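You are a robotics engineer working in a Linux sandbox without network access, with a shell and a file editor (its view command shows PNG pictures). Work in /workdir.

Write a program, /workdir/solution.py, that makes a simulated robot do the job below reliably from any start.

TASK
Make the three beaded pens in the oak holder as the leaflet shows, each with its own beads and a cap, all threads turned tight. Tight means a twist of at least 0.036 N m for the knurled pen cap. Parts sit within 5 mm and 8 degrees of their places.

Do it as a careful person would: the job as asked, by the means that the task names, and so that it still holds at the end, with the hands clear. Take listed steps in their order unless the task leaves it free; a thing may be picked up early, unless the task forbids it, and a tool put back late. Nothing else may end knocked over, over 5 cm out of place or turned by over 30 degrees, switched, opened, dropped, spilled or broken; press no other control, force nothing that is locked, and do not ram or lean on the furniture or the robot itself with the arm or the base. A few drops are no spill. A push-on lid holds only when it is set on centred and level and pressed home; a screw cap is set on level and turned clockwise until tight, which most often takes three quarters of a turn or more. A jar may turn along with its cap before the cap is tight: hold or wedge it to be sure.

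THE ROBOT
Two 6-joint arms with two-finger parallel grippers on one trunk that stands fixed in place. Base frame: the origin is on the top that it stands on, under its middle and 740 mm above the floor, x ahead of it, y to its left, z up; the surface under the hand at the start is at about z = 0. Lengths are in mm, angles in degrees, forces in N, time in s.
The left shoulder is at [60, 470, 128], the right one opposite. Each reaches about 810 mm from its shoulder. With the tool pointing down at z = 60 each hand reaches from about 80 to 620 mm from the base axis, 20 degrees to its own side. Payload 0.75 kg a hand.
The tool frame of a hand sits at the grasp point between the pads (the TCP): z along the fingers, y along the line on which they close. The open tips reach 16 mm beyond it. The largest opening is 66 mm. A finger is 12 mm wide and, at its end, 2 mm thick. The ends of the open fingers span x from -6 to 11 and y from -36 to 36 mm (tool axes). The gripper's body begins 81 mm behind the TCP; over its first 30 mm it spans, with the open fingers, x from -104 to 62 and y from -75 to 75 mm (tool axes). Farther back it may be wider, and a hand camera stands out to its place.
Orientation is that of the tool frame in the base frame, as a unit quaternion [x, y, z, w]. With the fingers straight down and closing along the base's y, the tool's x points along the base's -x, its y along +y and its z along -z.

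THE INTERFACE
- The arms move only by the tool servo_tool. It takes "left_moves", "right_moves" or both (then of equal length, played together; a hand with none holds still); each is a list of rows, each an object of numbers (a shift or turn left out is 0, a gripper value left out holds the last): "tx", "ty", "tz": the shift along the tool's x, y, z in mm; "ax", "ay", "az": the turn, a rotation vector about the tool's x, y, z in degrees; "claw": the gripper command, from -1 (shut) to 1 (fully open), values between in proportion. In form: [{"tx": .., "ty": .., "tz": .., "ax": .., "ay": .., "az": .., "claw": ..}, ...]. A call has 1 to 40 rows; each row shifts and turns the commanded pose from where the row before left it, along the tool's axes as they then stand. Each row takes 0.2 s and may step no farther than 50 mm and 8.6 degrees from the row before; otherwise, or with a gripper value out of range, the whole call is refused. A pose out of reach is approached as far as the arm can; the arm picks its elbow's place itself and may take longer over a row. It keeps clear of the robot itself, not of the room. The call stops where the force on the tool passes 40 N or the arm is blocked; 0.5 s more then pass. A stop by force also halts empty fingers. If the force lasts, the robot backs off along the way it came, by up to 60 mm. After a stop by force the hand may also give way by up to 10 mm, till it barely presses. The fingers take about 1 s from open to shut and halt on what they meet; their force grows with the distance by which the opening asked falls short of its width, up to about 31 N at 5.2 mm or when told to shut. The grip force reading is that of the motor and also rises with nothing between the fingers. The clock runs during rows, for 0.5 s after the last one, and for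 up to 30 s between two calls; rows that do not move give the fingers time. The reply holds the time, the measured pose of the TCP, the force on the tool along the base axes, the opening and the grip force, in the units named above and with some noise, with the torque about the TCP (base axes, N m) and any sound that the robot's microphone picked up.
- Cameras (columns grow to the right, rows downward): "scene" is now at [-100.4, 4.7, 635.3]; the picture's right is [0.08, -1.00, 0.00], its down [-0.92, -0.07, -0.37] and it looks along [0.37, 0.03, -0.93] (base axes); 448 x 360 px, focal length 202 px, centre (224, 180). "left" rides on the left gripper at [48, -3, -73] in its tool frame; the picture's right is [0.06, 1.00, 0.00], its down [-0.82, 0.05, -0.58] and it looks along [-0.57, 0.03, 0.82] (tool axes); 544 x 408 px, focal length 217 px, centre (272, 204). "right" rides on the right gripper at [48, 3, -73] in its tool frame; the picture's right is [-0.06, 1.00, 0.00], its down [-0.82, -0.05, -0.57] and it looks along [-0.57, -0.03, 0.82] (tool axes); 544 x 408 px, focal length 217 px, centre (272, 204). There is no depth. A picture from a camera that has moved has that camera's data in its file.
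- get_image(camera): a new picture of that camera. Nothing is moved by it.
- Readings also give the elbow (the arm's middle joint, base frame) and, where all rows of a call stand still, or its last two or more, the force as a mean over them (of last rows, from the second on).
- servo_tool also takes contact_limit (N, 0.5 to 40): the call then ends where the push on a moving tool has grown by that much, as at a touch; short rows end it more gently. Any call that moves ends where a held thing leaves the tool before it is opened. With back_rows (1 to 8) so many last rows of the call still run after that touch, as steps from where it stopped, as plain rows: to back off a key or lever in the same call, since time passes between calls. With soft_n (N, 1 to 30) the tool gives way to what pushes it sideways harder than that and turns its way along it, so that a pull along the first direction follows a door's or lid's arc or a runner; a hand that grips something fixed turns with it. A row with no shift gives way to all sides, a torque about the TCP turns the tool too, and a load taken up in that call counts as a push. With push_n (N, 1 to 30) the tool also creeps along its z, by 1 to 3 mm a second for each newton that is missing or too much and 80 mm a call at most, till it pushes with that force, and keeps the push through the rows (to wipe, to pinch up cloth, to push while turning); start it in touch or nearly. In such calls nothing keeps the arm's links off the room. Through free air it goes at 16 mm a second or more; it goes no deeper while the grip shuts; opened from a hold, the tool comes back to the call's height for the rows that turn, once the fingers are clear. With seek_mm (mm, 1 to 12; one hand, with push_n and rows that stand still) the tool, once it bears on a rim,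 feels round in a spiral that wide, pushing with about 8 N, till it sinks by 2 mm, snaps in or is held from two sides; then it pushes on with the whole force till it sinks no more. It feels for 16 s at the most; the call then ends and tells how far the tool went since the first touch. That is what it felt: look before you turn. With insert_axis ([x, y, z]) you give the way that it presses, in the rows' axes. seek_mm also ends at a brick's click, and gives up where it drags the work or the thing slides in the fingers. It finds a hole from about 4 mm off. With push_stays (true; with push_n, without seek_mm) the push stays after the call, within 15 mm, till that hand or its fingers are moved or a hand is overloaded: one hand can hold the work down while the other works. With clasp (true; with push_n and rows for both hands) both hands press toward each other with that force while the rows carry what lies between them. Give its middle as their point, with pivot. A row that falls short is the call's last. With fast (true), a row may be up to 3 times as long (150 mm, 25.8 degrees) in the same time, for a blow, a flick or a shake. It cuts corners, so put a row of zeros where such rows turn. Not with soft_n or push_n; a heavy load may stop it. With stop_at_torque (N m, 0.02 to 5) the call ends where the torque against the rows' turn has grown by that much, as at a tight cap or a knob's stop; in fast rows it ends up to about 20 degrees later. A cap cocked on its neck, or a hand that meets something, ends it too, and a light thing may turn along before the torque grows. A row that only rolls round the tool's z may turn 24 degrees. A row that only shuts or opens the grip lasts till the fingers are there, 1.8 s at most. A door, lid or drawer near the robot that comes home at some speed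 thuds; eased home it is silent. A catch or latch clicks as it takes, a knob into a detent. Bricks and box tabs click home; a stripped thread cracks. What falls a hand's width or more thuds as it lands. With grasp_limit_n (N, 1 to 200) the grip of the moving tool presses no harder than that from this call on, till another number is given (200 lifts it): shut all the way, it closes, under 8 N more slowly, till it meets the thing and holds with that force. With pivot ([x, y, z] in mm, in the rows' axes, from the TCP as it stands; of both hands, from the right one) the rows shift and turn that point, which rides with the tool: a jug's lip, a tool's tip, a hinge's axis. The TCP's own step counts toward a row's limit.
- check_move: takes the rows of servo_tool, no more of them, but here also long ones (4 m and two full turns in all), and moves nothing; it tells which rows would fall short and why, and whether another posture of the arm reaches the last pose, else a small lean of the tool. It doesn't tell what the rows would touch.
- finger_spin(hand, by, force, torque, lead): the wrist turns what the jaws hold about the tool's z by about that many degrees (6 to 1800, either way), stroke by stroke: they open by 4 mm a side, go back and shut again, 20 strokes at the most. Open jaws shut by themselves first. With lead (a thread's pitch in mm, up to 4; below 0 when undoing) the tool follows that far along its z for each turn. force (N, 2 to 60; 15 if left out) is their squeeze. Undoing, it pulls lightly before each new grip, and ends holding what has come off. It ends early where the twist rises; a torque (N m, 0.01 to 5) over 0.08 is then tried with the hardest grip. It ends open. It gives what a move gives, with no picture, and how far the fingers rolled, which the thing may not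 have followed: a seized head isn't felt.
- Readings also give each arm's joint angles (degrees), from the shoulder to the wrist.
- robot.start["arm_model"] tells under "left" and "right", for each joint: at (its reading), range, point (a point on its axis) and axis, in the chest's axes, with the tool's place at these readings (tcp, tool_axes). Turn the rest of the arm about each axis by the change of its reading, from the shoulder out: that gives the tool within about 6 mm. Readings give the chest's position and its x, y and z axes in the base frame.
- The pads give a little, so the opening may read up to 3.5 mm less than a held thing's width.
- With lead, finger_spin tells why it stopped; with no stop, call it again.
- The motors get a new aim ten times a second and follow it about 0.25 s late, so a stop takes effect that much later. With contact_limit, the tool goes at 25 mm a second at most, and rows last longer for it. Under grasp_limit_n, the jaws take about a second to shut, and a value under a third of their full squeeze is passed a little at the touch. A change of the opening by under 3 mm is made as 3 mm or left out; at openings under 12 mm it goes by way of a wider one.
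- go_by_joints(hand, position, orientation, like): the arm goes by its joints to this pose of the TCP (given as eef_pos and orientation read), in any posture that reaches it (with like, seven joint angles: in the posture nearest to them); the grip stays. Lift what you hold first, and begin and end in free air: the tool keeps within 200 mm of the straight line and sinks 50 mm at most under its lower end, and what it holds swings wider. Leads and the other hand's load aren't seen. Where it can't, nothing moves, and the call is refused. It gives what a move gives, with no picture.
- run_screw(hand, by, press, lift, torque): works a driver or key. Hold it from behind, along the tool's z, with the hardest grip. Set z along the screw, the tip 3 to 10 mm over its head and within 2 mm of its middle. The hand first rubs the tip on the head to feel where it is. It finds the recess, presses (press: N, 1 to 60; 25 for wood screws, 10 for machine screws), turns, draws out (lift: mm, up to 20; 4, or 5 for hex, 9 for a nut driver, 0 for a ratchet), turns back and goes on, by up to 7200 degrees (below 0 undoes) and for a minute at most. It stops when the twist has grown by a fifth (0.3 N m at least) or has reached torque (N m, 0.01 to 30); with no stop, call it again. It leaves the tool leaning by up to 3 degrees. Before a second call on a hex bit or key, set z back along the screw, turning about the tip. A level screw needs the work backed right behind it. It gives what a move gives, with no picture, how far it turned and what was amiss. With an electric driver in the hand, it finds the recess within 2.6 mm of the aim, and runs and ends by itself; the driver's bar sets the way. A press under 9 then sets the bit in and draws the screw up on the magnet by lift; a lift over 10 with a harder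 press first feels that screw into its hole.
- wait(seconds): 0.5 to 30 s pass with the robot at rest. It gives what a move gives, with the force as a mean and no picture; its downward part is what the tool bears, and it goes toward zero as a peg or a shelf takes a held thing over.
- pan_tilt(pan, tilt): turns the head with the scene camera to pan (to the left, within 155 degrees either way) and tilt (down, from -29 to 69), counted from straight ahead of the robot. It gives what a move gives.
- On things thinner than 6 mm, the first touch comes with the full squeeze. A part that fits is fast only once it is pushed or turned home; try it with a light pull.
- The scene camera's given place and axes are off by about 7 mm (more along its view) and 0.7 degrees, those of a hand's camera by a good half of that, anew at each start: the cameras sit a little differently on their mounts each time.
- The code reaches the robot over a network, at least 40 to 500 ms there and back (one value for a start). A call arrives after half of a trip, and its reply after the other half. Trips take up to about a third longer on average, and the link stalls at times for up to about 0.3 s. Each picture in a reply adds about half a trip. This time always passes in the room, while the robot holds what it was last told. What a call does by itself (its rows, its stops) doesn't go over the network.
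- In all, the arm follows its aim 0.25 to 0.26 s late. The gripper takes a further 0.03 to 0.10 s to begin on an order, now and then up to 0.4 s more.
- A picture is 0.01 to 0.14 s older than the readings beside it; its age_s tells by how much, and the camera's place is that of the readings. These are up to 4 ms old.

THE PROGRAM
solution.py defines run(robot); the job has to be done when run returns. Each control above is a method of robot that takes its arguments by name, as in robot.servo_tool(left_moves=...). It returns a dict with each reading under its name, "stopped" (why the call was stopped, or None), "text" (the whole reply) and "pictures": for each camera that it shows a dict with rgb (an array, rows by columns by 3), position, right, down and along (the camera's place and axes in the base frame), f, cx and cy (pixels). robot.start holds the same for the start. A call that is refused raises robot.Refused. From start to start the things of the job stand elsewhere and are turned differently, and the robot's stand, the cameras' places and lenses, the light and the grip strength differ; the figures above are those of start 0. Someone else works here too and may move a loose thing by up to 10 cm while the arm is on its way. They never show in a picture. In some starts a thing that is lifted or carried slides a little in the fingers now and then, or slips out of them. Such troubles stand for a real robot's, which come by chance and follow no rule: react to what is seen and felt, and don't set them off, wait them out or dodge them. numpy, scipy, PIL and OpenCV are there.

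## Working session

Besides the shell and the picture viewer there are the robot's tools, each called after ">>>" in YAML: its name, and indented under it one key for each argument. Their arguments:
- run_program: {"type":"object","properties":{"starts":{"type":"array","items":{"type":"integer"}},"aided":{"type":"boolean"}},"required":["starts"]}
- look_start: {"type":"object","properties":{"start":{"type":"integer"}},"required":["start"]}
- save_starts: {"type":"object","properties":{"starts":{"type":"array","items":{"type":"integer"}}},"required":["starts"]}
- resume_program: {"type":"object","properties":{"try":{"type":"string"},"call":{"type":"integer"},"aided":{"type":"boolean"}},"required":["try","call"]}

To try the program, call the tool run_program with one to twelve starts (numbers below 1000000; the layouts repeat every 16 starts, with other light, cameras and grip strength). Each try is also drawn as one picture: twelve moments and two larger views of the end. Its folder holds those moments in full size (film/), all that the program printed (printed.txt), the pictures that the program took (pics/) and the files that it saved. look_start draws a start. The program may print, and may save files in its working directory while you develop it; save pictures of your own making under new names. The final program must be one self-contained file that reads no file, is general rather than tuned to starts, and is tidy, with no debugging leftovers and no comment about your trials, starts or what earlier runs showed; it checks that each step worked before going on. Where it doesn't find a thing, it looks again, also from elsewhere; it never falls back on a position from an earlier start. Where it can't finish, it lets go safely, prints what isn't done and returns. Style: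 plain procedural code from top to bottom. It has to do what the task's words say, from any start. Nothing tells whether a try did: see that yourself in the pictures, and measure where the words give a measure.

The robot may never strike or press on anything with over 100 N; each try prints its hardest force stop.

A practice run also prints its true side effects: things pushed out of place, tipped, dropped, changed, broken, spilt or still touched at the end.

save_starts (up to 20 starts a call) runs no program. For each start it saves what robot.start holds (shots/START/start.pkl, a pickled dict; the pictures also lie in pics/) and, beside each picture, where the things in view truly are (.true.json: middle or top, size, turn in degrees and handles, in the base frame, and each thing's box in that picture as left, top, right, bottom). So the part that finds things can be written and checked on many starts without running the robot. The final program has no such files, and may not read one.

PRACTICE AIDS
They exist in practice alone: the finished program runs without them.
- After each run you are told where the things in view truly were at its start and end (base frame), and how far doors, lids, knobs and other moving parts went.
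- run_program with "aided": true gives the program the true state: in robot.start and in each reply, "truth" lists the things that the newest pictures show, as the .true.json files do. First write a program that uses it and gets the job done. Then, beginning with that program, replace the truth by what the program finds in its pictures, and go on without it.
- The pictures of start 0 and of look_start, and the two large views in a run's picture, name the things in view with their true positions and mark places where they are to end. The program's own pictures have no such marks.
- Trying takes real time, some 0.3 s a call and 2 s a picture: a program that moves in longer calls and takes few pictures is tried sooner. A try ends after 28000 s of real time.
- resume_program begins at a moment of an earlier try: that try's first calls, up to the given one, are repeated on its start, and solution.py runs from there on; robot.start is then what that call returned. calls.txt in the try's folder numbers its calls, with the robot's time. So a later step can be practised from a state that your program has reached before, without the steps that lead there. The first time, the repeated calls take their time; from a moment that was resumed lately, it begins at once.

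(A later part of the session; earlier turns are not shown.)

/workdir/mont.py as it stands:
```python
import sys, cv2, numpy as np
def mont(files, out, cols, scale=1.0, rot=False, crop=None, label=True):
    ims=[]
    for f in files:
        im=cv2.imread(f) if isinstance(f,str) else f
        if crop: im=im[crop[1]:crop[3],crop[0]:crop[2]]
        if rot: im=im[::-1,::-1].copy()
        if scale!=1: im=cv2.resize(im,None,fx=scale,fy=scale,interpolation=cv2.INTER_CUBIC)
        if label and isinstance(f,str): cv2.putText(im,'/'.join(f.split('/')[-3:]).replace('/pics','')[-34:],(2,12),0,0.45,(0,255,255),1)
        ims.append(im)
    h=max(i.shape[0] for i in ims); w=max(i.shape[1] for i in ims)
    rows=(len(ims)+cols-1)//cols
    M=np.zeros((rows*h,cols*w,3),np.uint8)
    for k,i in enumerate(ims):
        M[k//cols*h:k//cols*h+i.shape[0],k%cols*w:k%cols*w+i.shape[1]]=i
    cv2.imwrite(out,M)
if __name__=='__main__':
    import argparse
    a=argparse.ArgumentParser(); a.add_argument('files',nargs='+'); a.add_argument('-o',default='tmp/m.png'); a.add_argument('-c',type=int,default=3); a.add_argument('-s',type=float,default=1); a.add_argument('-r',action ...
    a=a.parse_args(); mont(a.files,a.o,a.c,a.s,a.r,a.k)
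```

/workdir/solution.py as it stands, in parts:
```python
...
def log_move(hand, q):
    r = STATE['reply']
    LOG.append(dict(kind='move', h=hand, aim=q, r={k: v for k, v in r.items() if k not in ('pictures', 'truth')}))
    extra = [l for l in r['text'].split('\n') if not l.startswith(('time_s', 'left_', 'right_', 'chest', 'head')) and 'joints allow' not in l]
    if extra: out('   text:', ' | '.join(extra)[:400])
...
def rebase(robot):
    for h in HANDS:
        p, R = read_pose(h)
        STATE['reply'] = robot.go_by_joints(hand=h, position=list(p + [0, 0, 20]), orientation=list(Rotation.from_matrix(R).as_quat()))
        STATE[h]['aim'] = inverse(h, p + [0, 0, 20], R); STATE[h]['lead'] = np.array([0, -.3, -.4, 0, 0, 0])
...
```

View /workdir/tmp/a.png

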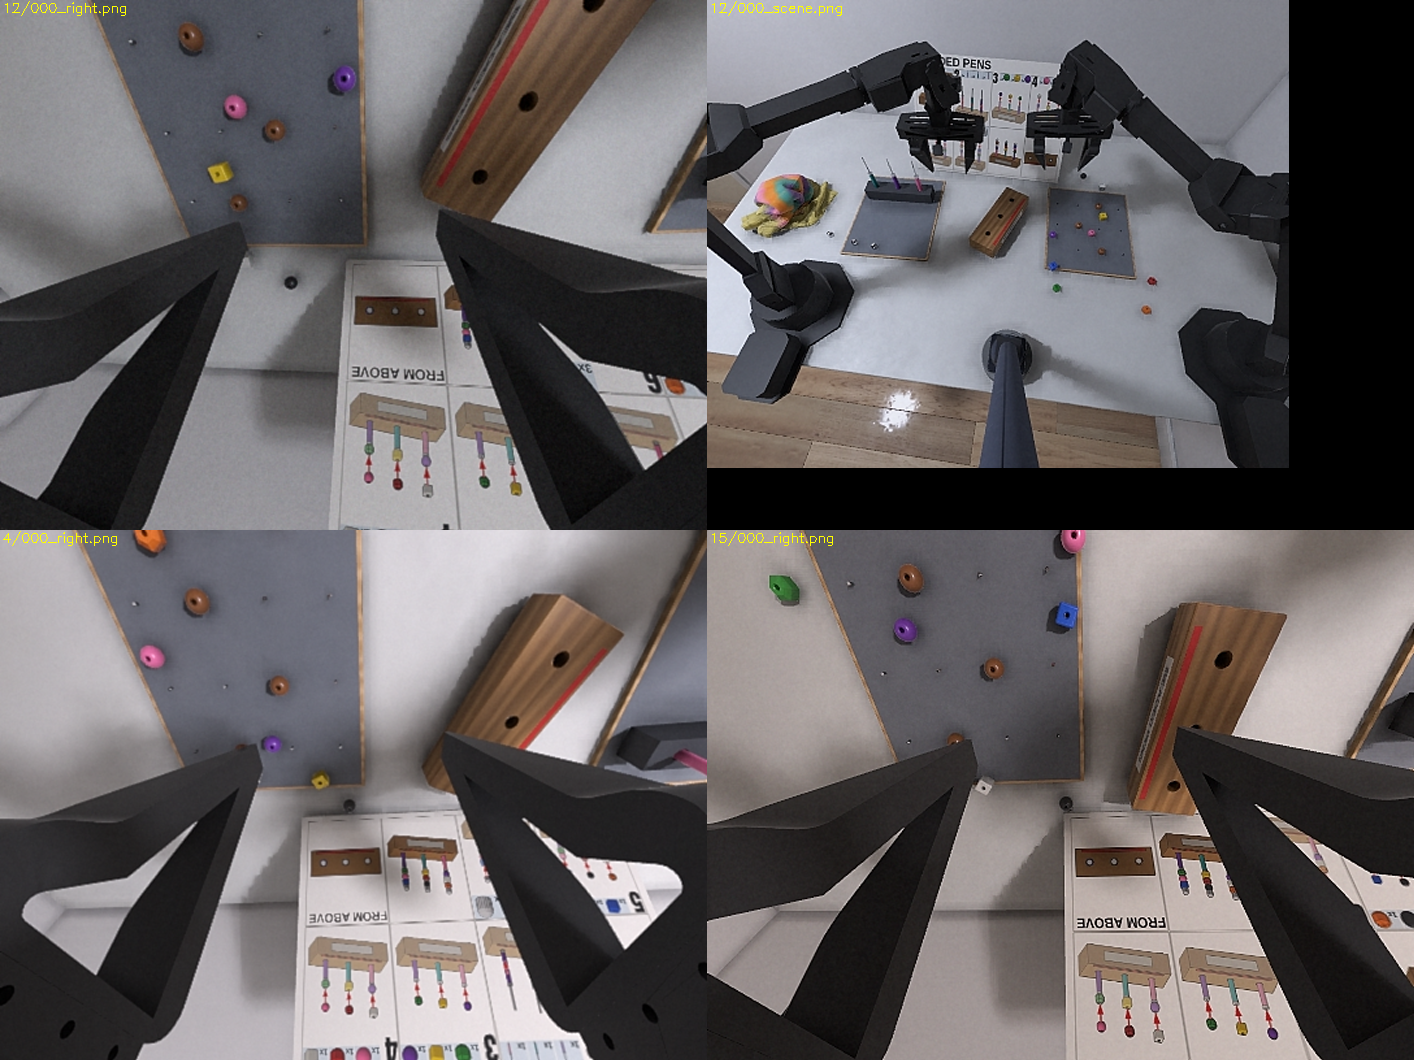

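```bash
cd /workdir; cp src/a_arm.py tmp/a_arm_old.py; cat > src/a_arm.py <<'E'
import cv2
import numpy as np
from scipy import ndimage
from scipy.optimize import least_squares
from scipy.spatial.transform import Rotation

# ---------------------------------------------------------------- geometry

UP = np.array([0., 0, 1])


class Trouble(Exception):
    """A step did not work."""


def turn(vector):
    return Rotation.from_rotvec(vector, degrees=True).as_matrix()


def turn_of(matrix):
    return Rotation.from_matrix(matrix).as_rotvec(degrees=True)


def rot_y(angle):
    c, s = np.cos(np.radians(angle)), np.sin(np.radians(angle))
    return np.array([[c, 0, s], [0, 1, 0], [-s, 0, c]])


def rot_z(angle):
    c, s = np.cos(np.radians(angle)), np.sin(np.radians(angle))
    return np.array([[c, -s, 0], [s, c, 0], [0, 0, 1]])


def level(angle):
    """The level unit vector with this heading."""
    return rot_z(angle)[:, 0]


def norm(v):
    return np.linalg.norm(v, axis=-1)


def unit(v):
    return v / np.maximum(norm(v), 1e-9)[..., None]


def heading(v):
    return np.degrees(np.arctan2(v[1], v[0]))


def wrap(angle):
    return (angle + 180) % 360 - 180


def grid(*ranges):
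    """All combinations of the given values, one to a row."""
    return np.stack(np.meshgrid(*ranges, indexing='ij'), -1).reshape(-1, len(ranges)).astype(float)


def grip_axes(yaw, lean=0.):
    """Fingers down, the camera's side towards the heading yaw, and the tips leaning that way."""
    return rot_z(yaw) @ rot_y(-lean) @ np.diag([1., -1, -1])


# ---------------------------------------------------------------- the arms

HANDS = ('left', 'right')
SIDE = {'left': 1, 'right': -1}
SHOULDER = {hand: np.array([60., 470 * SIDE[hand], 128]) for hand in HANDS}
LOWEST = np.array([-150., -95, 24, -160, 15, -166])
HIGHEST = np.array([150., 75, 165, 160, 120, 166])
FRICTION = np.array([.2, .55, .35, .15, .15, .15])  # degrees by which a moving joint trails its aim
STATE = {}


def outward(hand, place):
    return heading(place[:2] - SHOULDER[hand][:2])


def forward(hand, q):
    """Pose of the tool at the joint angles q."""
    s = -SIDE[hand]
    axes = rot_z(s * q[0]) @ rot_y(q[1])
    place = SHOULDER[hand] + axes @ [60, 0, 300]
    axes = axes @ rot_y(q[2])
    place = place + axes[:, 2] * 300
    axes = axes @ rot_z(s * q[3]) @ rot_y(q[4]) @ rot_z(s * q[5])
    return place + axes[:, 2] * 200, axes


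def inverse(hand, place, axes):
    """Joint angles for a pose of the tool; beyond reach, those of the stretched arm."""
    s = -SIDE[hand]
    wrist = place - axes[:, 2] * 200 - SHOULDER[hand]
    span, upper, bend = norm(wrist), np.hypot(60, 300), heading([300, 60])
    elbow = np.degrees(np.arccos(np.clip((span ** 2 - upper ** 2 - 300 ** 2) / (600 * upper), -1, 1)))
    lift = np.degrees(np.arccos(np.clip((span ** 2 + upper ** 2 - 300 ** 2) / (2 * upper * span), -1, 1)))
    q1, q2 = heading([wrist[2], norm(wrist[:2])]) - lift - bend, elbow + bend
    m = (rot_z(heading(wrist)) @ rot_y(q1 + q2)).T @ axes
    q3, q4, q5 = heading(m[:, 2]), np.degrees(np.arccos(np.clip(m[2, 2], -1, 1))), heading([-m[2, 0], m[2, 1]])
    return np.array([s * heading(wrist), q1, q2, s * q3, q4, s * q5])


def joints_for(hand, place, axes):
    """The joint readings at which the tool truly has this pose."""
    return inverse(hand, place - STATE[hand]['shift'], axes) - STATE[hand]['zero']


def true_pose(hand, q):
    place, axes = forward(hand, q + STATE[hand]['zero'])
    return place + STATE[hand]['shift'], axes


def leeway(q):
    """Degrees left to the nearest joint limit."""
    return min((q - LOWEST).min(), (HIGHEST - q).min())


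def read_pose(hand):
    reply = STATE['reply']
    return np.array(reply[hand + '_eef_pos'], float), Rotation.from_quat(reply[hand + '_orientation']).as_matrix()


def read_joints(hand):
    return inverse(hand, *read_pose(hand))


def pose(hand):
    return true_pose(hand, read_joints(hand))


def opening(hand):
    return STATE['reply'][hand + '_opening']


def follow(hand, aims, width=None, **options):
    """Send the arm's aim along a list of joint angles."""
    arm, rows = STATE[hand], []
    place, axes = forward(hand, arm['aim'])
    for q in aims:
        next_place, next_axes = forward(hand, q)
        shift, swing = next_place - place, turn_of(axes.T @ next_axes)
        parts = int(max(norm(shift) / 48, abs(swing[2]) / 23 if norm(shift) + norm(swing[:2]) < 1e-6 else norm(swing) / 8.4)) + 1
        for _ in range(parts):
            step = np.r_[axes.T @ shift, swing] / parts
            rows.append(dict(zip(('tx', 'ty', 'tz', 'ax', 'ay', 'az'), map(float, step.round(6)))))
            axes = axes @ turn(swing / parts)
        place = next_place
    if width is not None:
        rows[0]['claw'] = float(np.clip(width / 33 - 1, -1, 1))
    for first in range(0, len(rows), 40):
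        STATE['reply'] = STATE['robot'].servo_tool(**{hand + '_moves': rows[first:first + 40]}, **options)
        log_move(hand, aims, first + 40 >= len(rows))  #DEV
        if STATE['reply']['stopped']:
            arm['aim'] = read_joints(hand)
            raise Trouble('the %s arm was stopped: %s' % (hand, STATE['reply']['stopped']))
    arm['aim'] = aims[-1]


def sag(hand, q):
    """By how much the aim has to lead the joints to carry the arm's weight."""
    return STATE[hand]['sag']


def drive(hand, path, width=None):
    """Move the joints along a path. The aim leads them by what weight and friction take."""
    aims, way, last = [], np.zeros(6), read_joints(hand)
    for q in path:
        way, last = np.clip(way + (q - last) / .2, -1, 1), q
        aims.append(q + sag(hand, q) + FRICTION * way)
    follow(hand, aims, width)
    log_drive(hand, path, way)  #DEV


def set_jaws(hand, width):
    """Open or shut the fingers with the arm at rest."""
    drive(hand, [read_joints(hand)] * 3, width)


def straight(hand, start, end, step):
    """Joint angles along the straight way of the tool between two sets of joint angles."""
    (p0, r0), (p1, r1) = forward(hand, start), forward(hand, end)
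    swing = turn_of(r0.T @ r1)
    count = int(max(norm(p1 - p0) / step, norm(swing) / 7)) + 1
    return [inverse(hand, p0 + (p1 - p0) * t, r0 @ turn(swing * t)) for t in np.arange(1, count + 1) / count]


def by_joints(hand, start, end):
    """Joint angles along the way on which all joints turn evenly, with a soft start and end."""
    poses = [forward(hand, start + (end - start) * t) for t in np.linspace(0, 1, 9)]
    pace = max(max(norm(b[0] - a[0]) / 28, norm(turn_of(a[1].T @ b[1])) / 5.6) for a, b in zip(poses, poses[1:]))
    t = np.linspace(0, 1, int(8 * pace) + 3)[1:]
    return [start + (end - start) * s for s in t - np.sin(2 * np.pi * t) / (5 * np.pi)]


def upward(hand, q, height, step=20):
    """Joint angles from q straight up to a height; where reach ends, the shoulder alone lifts."""
    path = [q]
    for _ in range(int(400 / step)):
        place, axes = true_pose(hand, path[-1])
        rise = min(step, height - place[2])
        if rise < 1:
            break
        q = joints_for(hand, place + rise * UP, axes)
        if leeway(q) < 0 or np.abs(q - path[-1]).max() > step:
            q = path[-1] - [0, np.degrees(rise / max(norm(place[:2] - SHOULDER[hand][:2]), 200)), 0, 0, 0, 0]
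        path.append(q)
    return path


def begin(robot):
    """Start from a known aim of both arms, with nothing measured yet."""
    STATE.update(robot=robot, reply=robot.start, blocks={}, back=470.)
    for hand in HANDS:
        place, axes = read_pose(hand)
        given = robot.start['pictures'][hand]['position']
        STATE[hand] = dict(zero=np.zeros(6), shift=np.zeros(3), sag=np.array([0, -.6, -.6, 0, 0, 0]),
                           eye=MOUNT[hand][0], eye_axes=MOUNT[hand][1], load=np.zeros((0, 3)),
                           eye_shift=given - place - axes @ MOUNT[hand][0], aim=inverse(hand, place + 20 * UP, axes))
    for hand in HANDS:
        place, axes = forward(hand, STATE[hand]['aim'])
        STATE['reply'] = robot.go_by_joints(hand=hand, position=place.tolist(),
                                            orientation=Rotation.from_matrix(axes).as_quat().tolist())


E
cat > src/b_room.py <<'E'
# ---------------------------------------------------------------- keeping clear

BODY = np.r_[grid(np.linspace(-35, 30, 5), np.linspace(-75, 75, 11), [-81, -111]),
             grid([45, 62], [-22, 0, 22], [-76, -110]),
             grid([-52, -68, -85], [-32, -11, 11, 32], [-95]), grid([-104], [-32, -11, 11, 32], [-115, -150]),
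             grid([-45, 45], [-45, 0, 45], [-140, -170, -200])]


def outline(hand, width):
    """Points all over a hand and what it holds, in the tool's frame."""
    back, across, outer, side = grid([0, 8, 16, 26, 36, 48, 64, 80], [0, .5, 1], [0, 1], [-1, 1]).T
    x = -1 - .37 * back + across * (9.7 + .56 * back)
    y = width / 2 + .1 * back + outer * (2 + .37 * back + 28 * (back > 47))
    return np.r_[np.c_[x, y * side, 16 - back], BODY, STATE[hand]['load']]


def block(name, place, top, radius=0., half=(0., 0.), yaw=0.):
    """Note an upright box with rounded corners as being in the way."""
    STATE['blocks'][name] = (place[0], place[1], np.radians(yaw), half[0], half[1], radius, top)


def clearance(hand, path, width, spare=()):
    """The least distance of the hand from what is known to be in the way, on a path of joint angles."""
    shape = outline(hand, width)
    poses = [true_pose(hand, q) for q in path]
    points = np.concatenate([place + shape @ axes.T for place, axes in poses])
    x, y, z = points.T[:, :, None]
    bx, by, yaw, length, breadth, radius, top = np.array([b for name, b in STATE['blocks'].items() if name not in spare]).T
    along = np.abs((x - bx) * np.cos(yaw) + (y - by) * np.sin(yaw)) - length
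    across = np.abs((y - by) * np.cos(yaw) - (x - bx) * np.sin(yaw)) - breadth
    beside = np.hypot(np.maximum(along, 0), np.maximum(across, 0)) + np.minimum(np.maximum(along, across), 0) - radius
    off_table = z.reshape(len(path), -1)[:, np.tile(shape[:, 2] < -10, 1)] - 10
    off_leaflet = STATE['back'] + z / 2 - x
    return min(np.maximum(beside, z - top).min(), off_table.min(), off_leaflet.min())


def travel(hand, goal, width=None, spare=()):
    """Go to the joint angles goal: up as far as need be, across, and down."""
    start, jaws = read_joints(hand), max(opening(hand), width or 0)
    wanted = min(14, clearance(hand, [start], jaws, spare), clearance(hand, [goal], jaws, spare)) - 2
    routes = []
    for height in (0, 60, 110, 180, 215, 250, 290):
        up, down = upward(hand, start, height), upward(hand, goal, height)[::-1]
        across = by_joints(hand, up[-1], down[0])
        lowest = min(true_pose(hand, q)[0][2] for q in across)
        room = clearance(hand, across, jaws, spare)
        if norm(forward(hand, goal)[0] - forward(hand, start)[0]) > 60:
            room = min(room, lowest - 40)
        routes.append((room, up[1:] + across + down[1:]))
        if room >= wanted:
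            break
    drive(hand, max(routes, key=lambda route: route[0])[1], width)
    STATE[hand]['sag'] = STATE[hand]['sag'] + np.clip(goal - read_joints(hand), -.5, .5) / 2


def park(hand, width=None):
    travel(hand, joints_for(hand, SHOULDER[hand] + [270, 0, 140], grip_axes(180)), width)


E
cat > src/c_see.py <<'E'
# ---------------------------------------------------------------- pictures

def mount(side):
    """Nominal place and axes (right, down, along) of a hand's camera in the tool's frame."""
    axes = [[.059 * side, -.8168, -.5738], [.9983, .0484 * side, .034 * side], [0, -.575, .8182]]
    return np.array([47.75, -2.9 * side, -73.4]), Rotation.from_matrix(axes).as_matrix()


MOUNT = {hand: mount(SIDE[hand]) for hand in HANDS}
TIP_FAR, TIP_NEAR = np.array([-1.08, -.07, 15.1]), np.array([8.63, .38, 16.64])  # corners of a finger's end
EDGE_FAR, EDGE_NEAR = np.array([-.373, .106, -1]), np.array([.188, .476, -1])  # its edges from there on


def take(camera):
    """A new picture, with the camera's pose as the robot gives it."""
    reply = STATE['robot'].get_image(camera=camera)
    log_pic(camera, reply)  #DEV
    return as_view(camera, reply['pictures'][camera])


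def as_view(camera, picture):
    axes = Rotation.from_matrix(np.transpose([picture['right'], picture['down'], picture['along']])).as_matrix()
    view = dict(image=picture['rgb'].astype(np.float32), place=np.array(picture['position'], float), axes=axes,
                focus=picture['f'], centre=np.array([picture['cx'], picture['cy']]) - .5)
    if camera in HANDS:
        tool_axes = axes @ MOUNT[camera][1].T
        tool_place = view['place'] - STATE[camera]['eye_shift'] - tool_axes @ MOUNT[camera][0]
        view.update(hand=camera, joints=inverse(camera, tool_place, tool_axes), opening=opening(camera))
    return view


def placed(view):
    """The view with the pose that its camera truly had."""
    arm = STATE[view['hand']]
    place, axes = true_pose(view['hand'], view['joints'])
    return dict(view, tool=(place, axes), place=place + axes @ arm['eye'], axes=axes @ arm['eye_axes'])


def in_tool(view):
    """The view with its camera's pose in the tool's frame."""
    return dict(view, place=STATE[view['hand']]['eye'], axes=STATE[view['hand']]['eye_axes'])


def project(view, points):
    local = (points - view['place']) @ view['axes']
    return local[..., :2] / np.maximum(local[..., 2:], 1) * view['focus'] + view['centre']


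def ray(view, pixels):
    flat = (np.asarray(pixels, float) - view['centre']) / view['focus']
    return unit(np.concatenate([flat, np.ones_like(flat[..., :1])], -1) @ view['axes'].T)


def at_height(view, pixels, height):
    way = ray(view, pixels)
    return view['place'] + way * (height - view['place'][2]) / np.minimum(way[..., 2:], -.05)


def sample(image, pixels):
    """The picture's values at any array of pixels; zero outside."""
    flat = pixels.reshape(-1, 2).astype(np.float32)
    padded = np.zeros((-len(flat) % 1000 + len(flat), 2), np.float32)
    padded[:len(flat)] = flat
    values = cv2.remap(image, padded.reshape(-1, 1000, 2), None, cv2.INTER_LINEAR)
    return values.reshape(len(padded), -1)[:len(flat)].reshape(pixels.shape[:-1] + image.shape[2:])


def unhidden(view):
    """One where the picture is clear of the fingers and of its own border, else zero."""
    free = np.zeros(view['image'].shape[:2], np.float32)
    free[3:-3, 3:-3] = 1
    if 'hand' in view:
        knee = TIP_NEAR + 44 * EDGE_NEAR
        finger = np.array([TIP_FAR + 80 * EDGE_FAR, TIP_FAR, TIP_NEAR, knee, knee + [7, 45, -6], [-31, 90, -65]])
        for side in (-1, 1):
            corners = project(in_tool(view), (finger + [0, view['opening'] / 2, 0]) * [1, side, 1]).round().astype(np.int32)
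            cv2.fillPoly(free, [corners], 0)
            cv2.polylines(free, [corners], True, 0, 5)
    return free


def whitest(images):
    """The colour that the white table has in these pictures."""
    pixels = np.concatenate([image[::4, ::4].reshape(-1, 3) for image in images])
    pixels = pixels[pixels.max(1) < 252]
    return np.median(pixels[pixels.min(1) > np.percentile(pixels.min(1), 75)], 0)


def look(hand):
    """A new picture of a calibrated hand camera, in which white is one."""
    view = placed(take(hand))
    return dict(view, image=view['image'] / STATE[hand]['white'], free=unhidden(view))


def viewpoint(hand, target, axes, spot):
    """Joint angles at which the target is at a given spot of the tool's frame."""
    return joints_for(hand, target - axes @ spot, axes)


def edge(start, end, inside, count):
    """Points along a straight edge, with its direction and a point on the inner side."""
    start, end = np.array(start, float), np.array(end, float)
    points = start + np.linspace(.06, .94, count)[:, None] * (end - start)
    return np.stack([points, np.tile(unit(end - start), (count, 1)), np.tile(inside, (count, 1))])


def find_edges(view, values, edges, reach):
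    """Where the values fall off outward near a model's edges: model points, pixels found and their normals."""
    points, ways, insides = edges
    pixels = project(view, points)
    along = unit(project(view, points + ways / 10) - pixels)
    normals = along[:, ::-1] * [1, -1]
    normals *= np.sign(((pixels - project(view, insides)) * normals).sum(1))[:, None]
    steps = np.arange(-reach - 1.5, reach + 1.6, .5)
    lines = pixels[:, None] + steps[:, None] * normals[:, None]
    profile = np.mean([sample(values, lines + k * along[:, None]) for k in (-.7, 0, .7)], 0)
    fall, steps = profile[:, :-4] - profile[:, 4:], steps[2:-2]
    best = np.argmax(fall[:, 1:-1] * np.exp(-.5 * (steps[1:-1] / reach) ** 2), 1) + 1
    before, peak, after = (fall[np.arange(len(best)), best + k] for k in (-1, 0, 1))
    shift = steps[best] + np.clip((before - after) / np.minimum(before - 2 * peak + after, -1e-6), -2, 2) / 4
    found = pixels + shift[:, None] * normals
    good = (peak > .15) & (sample(view['free'], pixels) > .99) & (sample(view['free'], found) > .99)
    return points[good], found[good], normals[good]


def misfit(view, points, found, normals):
    return ((project(view, points) - found) * normals).sum(1)


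# ---------------------------------------------------------------- the holder

HALF_LENGTH, HALF_WIDTH, HOLDER_TOP, PITCH, HOLE = 95, 35, 45, 60, 6.7
STRIPE_END, STRIPE_FRONT, STRIPE_BACK = 80, -31, -25


def tints(view):
    """How much each pixel looks like the holder's wood, its red stripe and its dark holes."""
    red, green, blue = view['image'].transpose(2, 0, 1)
    return [(red - blue) / .35, (red - 2 * green + blue) / .5, -red / .4]


def from_holder(view, holder):
    """The view with its camera's pose in the frame of a holder at (x, y, yaw)."""
    back = rot_z(-holder[2])
    return dict(view, place=back @ (view['place'] - [holder[0], holder[1], 0]), axes=back @ view['axes'])


def holder_edges(eye):
    """The holder's outline as seen from a place in its own frame, the edges of its stripe and those of its holes."""
    corners = np.array([[-1, -1], [1, -1], [1, 1], [-1, 1]]) * [HALF_LENGTH, HALF_WIDTH]
    facing = [(eye[:2] - corner) @ level(90 * k - 90)[:2] > 0 for k, corner in enumerate(corners)]
    wood, middle = [], [0, 0, HOLDER_TOP / 2]
    for k, corner in enumerate(corners):
        height = 0 if facing[k] else HOLDER_TOP
        wood.append(edge([*corner, height], [*corners[k - 3], height], middle, 8 if k % 2 else 16))
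        if facing[k] != facing[k - 1]:
            wood.append(edge([*corner, 0], [*corner, HOLDER_TOP], middle, 5))
    middle = [0, (STRIPE_FRONT + STRIPE_BACK) / 2, HOLDER_TOP]
    stripe = [edge([-STRIPE_END, y, HOLDER_TOP], [STRIPE_END, y, HOLDER_TOP], middle, 12) for y in (STRIPE_FRONT, STRIPE_BACK)]
    stripe += [edge([x, middle[1] - 1, HOLDER_TOP], [x, middle[1] + 1, HOLDER_TOP], middle, 2) for x in (-STRIPE_END, STRIPE_END)]
    ring = np.array([level(angle) for angle in range(0, 360, 30)])
    holes = [np.stack([[x, 0, HOLDER_TOP] + HOLE * ring, np.cross(UP, ring), [x, 0, HOLDER_TOP] + 0 * ring]) for x in (-PITCH, 0, PITCH)]
    return [np.concatenate(edges, 1) for edges in (wood, stripe, holes)]


def spot_holder(view, near, span, yaws):
    """The rough pose (x, y, yaw) of the holder within span of a place, and how well it matches."""
    steps = np.arange(-span - 120, span + 121, 3)
    ground = grid(near[0] + steps, near[1] + steps, [0]).reshape(len(steps), len(steps), 3)
    red, green, blue = cv2.blur(view['image'], (3, 3)).transpose(2, 0, 1)
    wood = np.clip(((red - blue) / (red + blue + .1) - .16) / .08, -1, 1) * view['free']
    wood = np.minimum(*(sample(wood, project(view, ground + height * UP)) for height in (4, HOLDER_TOP - 2)))
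    patch, fits = grid(np.arange(-120, 121, 3), np.arange(-120, 121, 3), [0]), []
    for yaw in yaws:
        beyond = (np.abs(patch @ rot_z(yaw))[:, :2] - [HALF_LENGTH, HALF_WIDTH]).max(1).reshape(81, 81)
        template = np.where(beyond < 0, 1, -1. * (beyond < 14)).astype(np.float32) / (beyond < 0).sum()
        scores = cv2.matchTemplate(wood, template, cv2.TM_CCORR)
        row, column = np.unravel_index(scores.argmax(), scores.shape)
        fits.append((scores.max(), *ground[row + 40, column + 40, :2], yaw))
    score, *holder = max(fits)
    return np.array(holder), score


def stripe_side(views, holder):
    """The holder's pose, turned by half a turn if its stripe is on the other side."""
    def redness(pose):
        band = grid(np.arange(-60, 61, 5), np.arange(-36, -19), [HOLDER_TOP])
        return sum(sample(tints(view)[1] * view['free'], project(from_holder(view, pose), band)).reshape(25, -1).max(1).sum()
                   for view in views)
    return max((holder, holder + [0, 0, 180]), key=redness)


def match_holder(view, holder, reach):
    """The holder's edges that are found near where they should be: those of wood, stripe and holes."""
    local = from_holder(view, holder)
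    return [find_edges(local, values, edges, reach) for values, edges in zip(tints(view), holder_edges(local['place']))]


# ---------------------------------------------------------------- calibration

def finger_edges(width):
    one = np.concatenate([edge(TIP_FAR, TIP_NEAR, TIP_FAR + 10 * EDGE_NEAR, 8)[:, 1:-1],
                          edge(TIP_FAR, TIP_FAR + 50 * EDGE_FAR, TIP_NEAR + 20 * EDGE_NEAR, 20),
                          edge(TIP_NEAR, TIP_NEAR + 40 * EDGE_NEAR, TIP_FAR + 20 * EDGE_FAR, 20)], 1)
    one[::2, :, 1] += width / 2
    return np.concatenate([one, one * [1, -1, 1]], 1)


def set_errors(hand, errors):
    """Take on errors of the joints' zeros, of the shoulder's place, and of the camera's place and axes."""
    STATE[hand].update(zero=errors[:6], shift=errors[6:9], eye=MOUNT[hand][0] + errors[9:12],
                       eye_axes=turn(errors[12:15]) @ MOUNT[hand][1], spread=errors[15:18])


def match_fingers(views):
    """Find the camera's place from the fingers, the only thing that stays dark in all its pictures."""
    hand = views[0]['hand']
    dark = -np.percentile([view['image'].mean(2) for view in views], 85, axis=0).astype(np.float32) / .8
    view = dict(views[0], free=np.pad(np.ones(np.subtract(dark.shape, 12), np.float32), 6))
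    edges = finger_edges(view['opening'])
    for reach in (24, 16, 10, 6, 3, 2):
        found = find_edges(in_tool(view), dark, edges, reach)
        fit = least_squares(lambda eye: np.r_[misfit(dict(in_tool(view), place=eye), *found), (eye - MOUNT[hand][0]) / 10],
                            STATE[hand]['eye'], loss='soft_l1', f_scale=reach / 8)
        STATE[hand]['eye'] = fit.x
    return found


def adjust(views, holder):
    """Fit the errors of both arms and the holder's pose to pictures of the holder. Returns the pose and the misfit."""
    fingers, unknowns = {}, np.r_[np.zeros(36), holder]
    for k, hand in enumerate(HANDS):
        set_errors(hand, np.zeros(18))
        own = [view for view in views if view['hand'] == hand]
        STATE[hand]['white'] = whitest([view['image'] for view in own])
        for view in own:
            view['image'] = view['image'] / STATE[hand]['white']
        fingers[hand] = own[0], match_fingers(own)
        unknowns[18 * k + 9:18 * k + 12] = STATE[hand]['eye'] - MOUNT[hand][0]
        for view in own:
            view['free'] = unhidden(view)
    likely = np.r_[np.tile(np.repeat([2.5, 2.5, .7, 10, .4, 1], 3), 2), 30, 30, 10]
    start = np.r_[np.zeros(36), holder]

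    def misfits(unknowns, matches, noise):
        for k, hand in enumerate(HANDS):
            set_errors(hand, unknowns[18 * k:18 * k + 18])
        parts = [(unknowns - start) / likely * 2] + [misfit(in_tool(view), *found) / .4 for view, found in fingers.values()]
        for view, match in zip(views, matches):
            local = from_holder(placed(view), unknowns[36:])
            parts += [(misfit(local, *found) + spread) / noise for found, spread in zip(match, STATE[view['hand']]['spread'])]
        return np.concatenate(parts)

    corners = grid([-60, -60, 60, 60], [-20, 20], [HOLDER_TOP / 2])
    matches = []
    for view in map(placed, views):
        rough = spot_holder(view, holder, 75, holder[2] + np.arange(-16, 17, 4))[0]
        matches.append([(corners, project(from_holder(view, rough), corners), np.repeat(np.tile(np.eye(2), (2, 1)), 2, 0))])
    for reach in (24, 12, 6, 3, 2):
        if reach < 24:
            matches = [match_holder(placed(view), unknowns[36:], reach)[:1 if reach > 6 else 3] for view in views]
        unknowns = least_squares(misfits, unknowns, args=(matches, reach / 5), loss='soft_l1', x_scale=likely, max_nfev=12).x
        rest = misfits(unknowns, matches, 1)
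        if reach == 12:
            unknowns[36:] = start[36:] = stripe_side([placed(view) for view in views], unknowns[36:])
    return unknowns[36:], np.percentile(np.abs(rest), 80), len(rest) / len(views)


def calibration_postures(hand, target, count):
    """Postures, as unlike each other as may be, from which the hand's camera sees the target."""
    options = []
    for yaw, lean, distance in grid(np.arange(0, 360, 20), [-35, -15, 10, 30], [150, 200]):
        q = viewpoint(hand, target, grip_axes(yaw, lean), [10, 0, distance])
        if leeway(q) > 4 and clearance(hand, [q], 66) > 12:
            options.append(q)
    options = np.array(options)
    scaled = options / (options.std(0) + 5)
    chosen = [int(options[:, 5].argmin())]
    while len(chosen) < count:
        chosen.append(int(norm(scaled[:, None] - scaled[chosen]).min(1).argmax()))
    return sorted(options[chosen], key=lambda q: q[5] + q[3] / 2)


def overview():
    """A picture of the whole table from the head."""
    STATE['reply'] = STATE['robot'].pan_tilt(pan=0., tilt=58.)
    view = take('scene')
    return dict(view, image=view['image'] / whitest([view['image']]), free=unhidden(view))


def calibrate():
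    """Measure the holder, and with it how far the arms and their cameras are from what they read."""
    block('head pole', [0, 0], 700, 65)
    block('all on the table', [300, 0], 150, 900)
    for hand in HANDS:
        block(hand + ' foot', SHOULDER[hand], 110, 105)
        park(hand, 66)
    for attempt in range(3):
        scene = overview()
        holder, score = spot_holder(scene, [330, 0], 210, np.arange(0, 180, 5))
        out('scene holder', holder, score, tshow('holder'))  #DEV
        views = []
        for hand in HANDS:
            for q in calibration_postures(hand, np.array([*holder[:2], 30]), 9):
                travel(hand, q)
                views.append(take(hand))
            park(hand)
        holder, rest, count = adjust(views, holder)
        out('adjust', holder, rest, count, *[STATE[h][k] for h in HANDS for k in ('zero', 'shift', 'eye', 'spread')])  #DEV
        if rest < .8 and count > 50:
            return holder
    raise Trouble('the holder could not be measured')


E
cat > src/dev_log.py <<'E'
import pickle
np.set_printoptions(precision=2, suppress=True, linewidth=250)
LOG = []
def out(*a):
    print('%6.1f' % STATE['reply']['time_s'], *[round(float(x), 2) if isinstance(x, (float, np.floating)) else x for x in a], file=open('out.txt', 'a'))
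def slim(r): return {k: v for k, v in r.items() if k not in ('pictures', 'truth', 'arm_model', 'text')}
def log_move(hand, aims, last):
    r = STATE['reply']
    if last: LOG.append(dict(kind='move', h=hand, aim=aims[-1], r=slim(r)))
    extra = [l for l in r['text'].split('\n') if not l.startswith(('time_s', 'left_', 'right_', 'chest', 'head')) and 'joints allow' not in l]
    if extra: out('   text:', ' | '.join(extra)[:300])
def log_drive(hand, path, way):
    LOG[-1].update(path=np.array(path[-6:]), way=way, sag=STATE[hand]['sag'], q=read_joints(hand))
def log_pic(camera, reply):
    import sys, copy
    f = sys._getframe(2); names = []
    while f and len(names) < 4: names.append(f.f_code.co_name); f = f.f_back
    LOG.append(dict(kind='pic', h=camera, pic=reply['pictures'][camera], truth=reply.get('truth'), tag=STATE.get('tag', ''), by=[n for n in names if n != 'look'], r=slim(STATE['reply']),
                    arm=copy.deepcopy(STATE.get(camera)), holder=STATE.get('holder')))
    if reply.get('truth') is not None:
        STATE['truth'] = reply['truth']
def tag(t): STATE['tag'] = t
def truth(name):
    return [t for t in STATE.get('truth', []) if name in t['name']]
def tshow(name):
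    return [(t['name'], t['centre'], t['yaw'], t['tilt']) for t in truth(name)]
def save():
    for e in LOG:
        if e['kind'] == 'pic' and 'rgb' in e['pic']:
            e['pic'] = dict(e['pic']); e['png'] = cv2.imencode('.png', e['pic'].pop('rgb'))[1].tobytes()
    pickle.dump(LOG, open('log.pkl', 'wb'))


E
cat > build.py <<'E'
import sys,re,glob
# build.py final | build.py dev [exp.py]
mode=sys.argv[1]
src=''.join(open(f).read() for f in sorted(glob.glob('src/[a-z]_*.py')))
if mode=='final':
    src='\n'.join(l for l in src.split('\n') if not l.rstrip().endswith('#DEV'))
    open('solution.py','w').write(src.rstrip()+'\n')
else:
    src+=open('src/dev_log.py').read()
    open('devlib.py','w').write(src)
    if len(sys.argv)>2: src+=open(sys.argv[2]).read()
    src+='''

run_ = run
def run(robot):
    import time; t0 = time.time(); c0 = time.process_time()
    try: run_(robot)
    except Exception:
        import traceback; out(traceback.format_exc()); print(traceback.format_exc()[-600:])
    finally:
        out('real', time.time() - t0, 'cpu', time.process_time() - c0, 'pics', sum(e['kind'] == 'pic' for e in LOG), 'moves', sum(e['kind'] == 'move' for e in LOG)); save()
'''
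    open('solution.py','w').write(src)
compile(open('solution.py').read(),'solution.py','exec')
E
cat > dev.py <<'E'
import pickle, cv2, numpy as np, glob
from mont import mont
np.set_printoptions(precision=2,suppress=True,linewidth=220)
def load(run): return pickle.load(open(f'runs/{run}/log.pkl','rb'))
def rgb(e): return e['pic']['rgb'] if 'rgb' in e['pic'] else cv2.imdecode(np.frombuffer(e['png'],np.uint8),1)
def pics(run,tag=None,h=None): return [e for e in load(run) if e['kind']=='pic' and (tag is None or e['tag'].startswith(tag)) and (h is None or e['h']==h)]
def bgr(e,g=1.): return (255*(rgb(e)/255.)**g).astype(np.uint8)[...,::-1].copy()
def runs(n): return sorted([p.split('/')[1] for p in glob.glob(f'runs/{n:03d}_*/log.pkl')],key=lambda s:int(s.split('start')[1]))
def view_of(L,e,cal=True):
    """L = devlib module"""
    L.STATE['reply']=e['r']
    if e['h']!='scene': L.STATE[e['h']]=dict(e['arm'])
    v=L.as_view(e['h'],dict(e['pic'],rgb=rgb(e)))
    if e['h']=='scene': return dict(v,image=v['image']/L.whitest([v['image']]),free=L.unhidden(v))
    if not cal: return v
    v=L.placed(v)
    return dict(v,image=v['image']/L.STATE[e['h']]['white'],free=L.unhidden(v))
E
cat > exp.py <<'E'
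def run(robot):
    begin(robot); tag('cal')
    calibrate()
E
python build.py dev exp.py && echo ok; df -h /workdir | tail -1; du -sh runs; ls runs/018_start0
```

```text
ok
/dev/vda        252G  2.0G   80G   3% /
502M	runs
calls.txt
film
film.png
log.pkl
out.txt
pics
printed.txt
solution.py
```

```bash
cd /workdir; sed -i 's/np.tile(shape\[:, 2\] < -10, 1)/shape[:, 2] < -10/' src/b_room.py; python build.py dev exp.py
```

```text
(no output)
```

>>> run_program:
  starts: [1,4,9,14]
  aided: true

```text
start 1: the program ran to its end; ended at 12 s after 6 calls; force stops 0; side effects: none; picture: runs/019_start1/film.png
truly, at the start (base frame, mm): oak pen holder middle [346.0, 15.0, 23.0], turned 55.0 degrees; pink pen blank middle [375.0, 210.0, 82.0], turned -94.0 degrees; purple round bead middle [263.0, -190.0, 16.0], turned 166.0 degrees; white cube bead middle [429.0, -154.0, 16.0], turned -153.0 degrees; orange faceted bead middle [130.0, -335.0, 8.0], turned -58.0 degrees; teal pen blank middle [383.0, 329.0, 82.0], turned -94.0 degrees; yellow cube bead middle [414.0, -241.0, 16.0], turned -12.0 degrees; red faceted bead middle [198.0, -307.0, 16.0], turned -158.0 degrees; black round bead middle [367.0, -127.0, 16.0], turned -100.0 degrees; purple pen blank middle [379.0, 270.0, 82.0], turned -94.0 degrees; green faceted bead middle [174.0, -383.0, 8.0], turned -176.0 degrees; pink round bead middle [283.0, -281.0, 16.0], turned 62.0 degrees; blue cube bead middle [415.0, -281.0, 16.0], turned 12.0 degrees; knurled pen cap middle [197.0, 250.0, 16.0], turned -50.0 degrees; knurled pen cap middle [177.0, 298.0, 7.0], turned -83.0 degrees; pen blank board middle [319.0, 273.0, 23.0], turned -94.0 degrees
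truly, at the end (base frame, mm): oak pen holder middle [346.0, 15.0, 23.0], turned 55.0 degrees; pink pen blank middle [375.0, 210.0, 82.0], turned -94.0 degrees; purple round bead middle [263.0, -190.0, 16.0], turned 166.0 degrees; white cube bead middle [429.0, -154.0, 16.0], turned -153.0 degrees; orange faceted bead middle [130.0, -335.0, 8.0], turned -58.0 degrees; teal pen blank middle [383.0, 329.0, 82.0], turned -94.0 degrees; yellow cube bead middle [414.0, -241.0, 16.0], turned -12.0 degrees; red faceted bead middle [198.0, -307.0, 16.0], turned -158.0 degrees; black round bead middle [367.0, -127.0, 16.0], turned -100.0 degrees; purple pen blank middle [379.0, 270.0, 82.0], turned -94.0 degrees; green faceted bead middle [174.0, -383.0, 8.0], turned -176.0 degrees; pink round bead middle [283.0, -281.0, 16.0], turned 62.0 degrees; blue cube bead middle [415.0, -281.0, 16.0], turned 12.0 degrees; knurled pen cap middle [177.0, 298.0, 7.0], turned -83.0 degrees; yellow tie-dyed t-shirt middle [256.0, 571.0, 34.0], its own corners (two of the hem, then the upper outer ends) [[335.0, 579.0, 2.0], [264.0, 568.0, 1.0], [207.0, 669.0, 1.0], [310.0, 495.0, 1.0]], the middle of its top edge [168.0, 595.0, 8.0], 20% lying open; pen blank board middle [319.0, 273.0, 23.0], turned -94.0 degrees
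^^^^
  File "solution.py", line 634, in run
    calibrate()
    ~~~~~~~~~^^
  File "solution.py", line 584, in calibrate
    holder, score = spot_holder(scene, [330, 0], 210, np.arange(0, 180, 5))
                    ~~~~~~~~~~~^^^^^^^^^^^^^^^^^^^^^^^^^^^^^^^^^^^^^^^^^^^^
  File "solution.py", line 461, in spot_holder
    scores = cv2.matchTemplate(wood, template, cv2.TM_CCORR)
cv2.error: OpenCV(4.12.0) /io/opencv/modules/imgproc/src/templmatch.cpp:1168: error: (-215:Assertion failed) (depth == CV_8U || depth == CV_32F) && type == _templ.type() && _img.dims() <= 2 in function 'matchTemplate'

start 4: the program ran to its end; ended at 12 s after 6 calls; force stops 0; side effects: none; picture: runs/019_start4/film.png
truly, at the start (base frame, mm): oak pen holder middle [380.0, 21.0, 23.0], turned 155.0 degrees; pink pen blank middle [422.0, 208.0, 82.0], turned -88.0 degrees; purple round bead middle [407.0, -222.0, 16.0], turned -78.0 degrees; white cube bead middle [451.0, -255.0, 16.0], turned 59.0 degrees; orange faceted bead middle [233.0, -278.0, 16.0], turned 1.0 degrees; teal pen blank middle [418.0, 328.0, 82.0], turned -88.0 degrees; yellow cube bead middle [456.0, -174.0, 16.0], turned -64.0 degrees; black round bead middle [505.0, -141.0, 8.0], turned 76.0 degrees; purple pen blank middle [420.0, 268.0, 82.0], turned -88.0 degrees; pink round bead middle [315.0, -314.0, 16.0], turned 46.0 degrees; knurled pen cap middle [255.0, 305.0, 16.0], turned 176.0 degrees; brown round bead middle [345.0, -202.0, 16.0], turned -90.0 degrees; bead board middle [345.0, -230.0, 7.0], turned -90.0 degrees; brown round bead middle [275.0, -257.0, 16.0], turned -90.0 degrees; pen blank board middle [360.0, 265.0, 23.0], turned -88.0 degrees; beaded pen leaflet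 middle [618.0, 4.0, 133.0], turned -89.0 degrees
truly, at the end (base frame, mm): oak pen holder middle [380.0, 21.0, 23.0], turned 155.0 degrees; pink pen blank middle [422.0, 208.0, 82.0], turned -88.0 degrees; purple round bead middle [407.0, -222.0, 16.0], turned -78.0 degrees; white cube bead middle [451.0, -255.0, 16.0], turned 59.0 degrees; teal pen blank middle [418.0, 328.0, 82.0], turned -88.0 degrees; yellow cube bead middle [456.0, -174.0, 16.0], turned -64.0 degrees; purple pen blank middle [420.0, 268.0, 82.0], turned -88.0 degrees; pink round bead middle [315.0, -314.0, 16.0], turned 46.0 degrees; knurled pen cap middle [255.0, 305.0, 16.0], turned 176.0 degrees; yellow tie-dyed t-shirt middle [306.0, 571.0, 34.0], its own corners (two of the hem, then the upper outer ends) [[385.0, 579.0, 2.0], [314.0, 568.0, 1.0], [257.0, 669.0, 1.0], [360.0, 495.0, 1.0]], the middle of its top edge [218.0, 595.0, 8.0], 20% lying open; pen blank board middle [360.0, 265.0, 23.0], turned -88.0 degrees; brown round bead middle [275.0, -257.0, 16.0], turned -90.0 degrees; brown round bead middle [415.0, -257.0, 16.0], turned -90.0 degrees; bead board middle [345.0, -230.0, 7.0], turned -90.0 degrees; brown round bead middle [345.0, -202.0, 16.0], turned -90.0 degrees
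^^^^
  File "solution.py", line 634, in run
    calibrate()
    ~~~~~~~~~^^
  File "solution.py", line 584, in calibrate
    holder, score = spot_holder(scene, [330, 0], 210, np.arange(0, 180, 5))
                    ~~~~~~~~~~~^^^^^^^^^^^^^^^^^^^^^^^^^^^^^^^^^^^^^^^^^^^^
  File "solution.py", line 461, in spot_holder
    scores = cv2.matchTemplate(wood, template, cv2.TM_CCORR)
cv2.error: OpenCV(4.12.0) /io/opencv/modules/imgproc/src/templmatch.cpp:1168: error: (-215:Assertion failed) (depth == CV_8U || depth == CV_32F) && type == _templ.type() && _img.dims() <= 2 in function 'matchTemplate'

start 9: the program ran to its end; ended at 10 s after 6 calls; force stops 0; side effects: none; picture: runs/019_start9/film.png
truly, at the start (base frame, mm): oak pen holder middle [283.0, -85.0, 23.0], turned 26.0 degrees; pink pen blank middle [405.0, 120.0, 82.0], turned -90.0 degrees; purple round bead middle [343.0, -436.0, 16.0], turned -73.0 degrees; white cube bead middle [379.0, -392.0, 16.0], turned 64.0 degrees; teal pen blank middle [405.0, 240.0, 82.0], turned -90.0 degrees; yellow cube bead middle [312.0, -294.0, 16.0], turned 175.0 degrees; red faceted bead middle [246.0, -399.0, 16.0], turned -13.0 degrees; black round bead middle [469.0, -425.0, 16.0], turned 80.0 degrees; purple pen blank middle [405.0, 180.0, 82.0], turned -90.0 degrees; green faceted bead middle [281.0, -473.0, 8.0], turned 164.0 degrees; pink round bead middle [471.0, -233.0, 16.0], turned -32.0 degrees; blue cube bead middle [499.0, -368.0, 8.0], turned -101.0 degrees; pen blank board middle [345.0, 180.0, 23.0], turned -90.0 degrees; brown round bead middle [415.0, -357.0, 16.0], turned -90.0 degrees; brown round bead middle [345.0, -302.0, 16.0], turned -90.0 degrees; brown round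 bead middle [275.0, -357.0, 16.0], turned -90.0 degrees
truly, at the end (base frame, mm): oak pen holder middle [283.0, -85.0, 23.0], turned 26.0 degrees; pink pen blank middle [405.0, 120.0, 82.0], turned -90.0 degrees; purple round bead middle [343.0, -436.0, 16.0], turned -73.0 degrees; white cube bead middle [379.0, -392.0, 16.0], turned 64.0 degrees; teal pen blank middle [405.0, 240.0, 82.0], turned -90.0 degrees; yellow cube bead middle [312.0, -294.0, 16.0], turned 175.0 degrees; red faceted bead middle [246.0, -399.0, 16.0], turned -13.0 degrees; black round bead middle [469.0, -425.0, 16.0], turned 80.0 degrees; purple pen blank middle [405.0, 180.0, 82.0], turned -90.0 degrees; green faceted bead middle [281.0, -473.0, 8.0], turned 164.0 degrees; blue cube bead middle [499.0, -368.0, 8.0], turned -101.0 degrees; yellow tie-dyed t-shirt middle [306.0, 471.0, 34.0], its own corners (two of the hem, then the upper outer ends) [[385.0, 479.0, 2.0], [314.0, 468.0, 1.0], [257.0, 569.0, 1.0], [360.0, 395.0, 1.0]], the middle of its top edge [218.0, 495.0, 8.0], 20% lying open; brown round bead middle [275.0, -357.0, 16.0], turned -90.0 degrees; brown round bead middle [415.0, -357.0, 16.0], turned -90.0 degrees; bead board middle [345.0, -330.0, 7.0], turned -90.0 degrees; brown round bead middle [345.0, -302.0, 16.0], turned -90.0 degrees
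^^^^
  File "solution.py", line 634, in run
    calibrate()
    ~~~~~~~~~^^
  File "solution.py", line 584, in calibrate
    holder, score = spot_holder(scene, [330, 0], 210, np.arange(0, 180, 5))
                    ~~~~~~~~~~~^^^^^^^^^^^^^^^^^^^^^^^^^^^^^^^^^^^^^^^^^^^^
  File "solution.py", line 461, in spot_holder
    scores = cv2.matchTemplate(wood, template, cv2.TM_CCORR)
cv2.error: OpenCV(4.12.0) /io/opencv/modules/imgproc/src/templmatch.cpp:1168: error: (-215:Assertion failed) (depth == CV_8U || depth == CV_32F) && type == _templ.type() && _img.dims() <= 2 in function 'matchTemplate'

start 14: the program ran to its end; ended at 11 s after 6 calls; force stops 0; side effects: none; picture: runs/019_start14/film.png
truly, at the start (base frame, mm): oak pen holder middle [261.0, 51.0, 23.0], turned -45.0 degrees; pink pen blank middle [416.0, 243.0, 82.0], turned -86.0 degrees; purple round bead middle [470.0, -288.0, 16.0], turned -143.0 degrees; white cube bead middle [442.0, -193.0, 16.0], turned -126.0 degrees; orange faceted bead middle [275.0, -147.0, 16.0], turned -90.0 degrees; teal pen blank middle [407.0, 362.0, 82.0], turned -86.0 degrees; yellow cube bead middle [218.0, -127.0, 16.0], turned -97.0 degrees; red faceted bead middle [151.0, -290.0, 8.0], turned -80.0 degrees; black round bead middle [376.0, -151.0, 16.0], turned 44.0 degrees; purple pen blank middle [411.0, 302.0, 82.0], turned -86.0 degrees; green faceted bead middle [169.0, -337.0, 8.0], turned 35.0 degrees; pink round bead middle [368.0, -286.0, 16.0], turned 60.0 degrees; blue cube bead middle [307.0, -245.0, 16.0], turned 26.0 degrees; knurled pen cap middle [247.0, 287.0, 16.0], turned -180.0 degrees; knurled pen cap middle [231.0, 204.0, 16.0], turned 35.0 degrees; knurled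 pen cap middle [279.0, 384.0, 16.0], turned -169.0 degrees
truly, at the end (base frame, mm): oak pen holder middle [261.0, 51.0, 23.0], turned -45.0 degrees; pink pen blank middle [416.0, 243.0, 82.0], turned -86.0 degrees; purple round bead middle [470.0, -288.0, 16.0], turned -143.0 degrees; white cube bead middle [442.0, -193.0, 16.0], turned -126.0 degrees; orange faceted bead middle [275.0, -147.0, 16.0], turned -90.0 degrees; teal pen blank middle [407.0, 362.0, 82.0], turned -86.0 degrees; yellow cube bead middle [218.0, -127.0, 16.0], turned -97.0 degrees; red faceted bead middle [151.0, -290.0, 8.0], turned -80.0 degrees; black round bead middle [376.0, -151.0, 16.0], turned 44.0 degrees; purple pen blank middle [411.0, 302.0, 82.0], turned -86.0 degrees; green faceted bead middle [169.0, -337.0, 8.0], turned 35.0 degrees; pink round bead middle [368.0, -286.0, 16.0], turned 60.0 degrees; blue cube bead middle [307.0, -245.0, 16.0], turned 26.0 degrees; knurled pen cap middle [247.0, 287.0, 16.0], turned -180.0 degrees; knurled pen cap middle [231.0, 204.0, 16.0], turned 35.0 degrees; knurled pen cap middle [279.0, 384.0, 16.0], turned -169.0 degrees
^^^^
  File "solution.py", line 634, in run
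    calibrate()
    ~~~~~~~~~^^
  File "solution.py", line 584, in calibrate
    holder, score = spot_holder(scene, [330, 0], 210, np.arange(0, 180, 5))
                    ~~~~~~~~~~~^^^^^^^^^^^^^^^^^^^^^^^^^^^^^^^^^^^^^^^^^^^^
  File "solution.py", line 461, in spot_holder
    scores = cv2.matchTemplate(wood, template, cv2.TM_CCORR)
cv2.error: OpenCV(4.12.0) /io/opencv/modules/imgproc/src/templmatch.cpp:1168: error: (-215:Assertion failed) (depth == CV_8U || depth == CV_32F) && type == _templ.type() && _img.dims() <= 2 in function 'matchTemplate'
```

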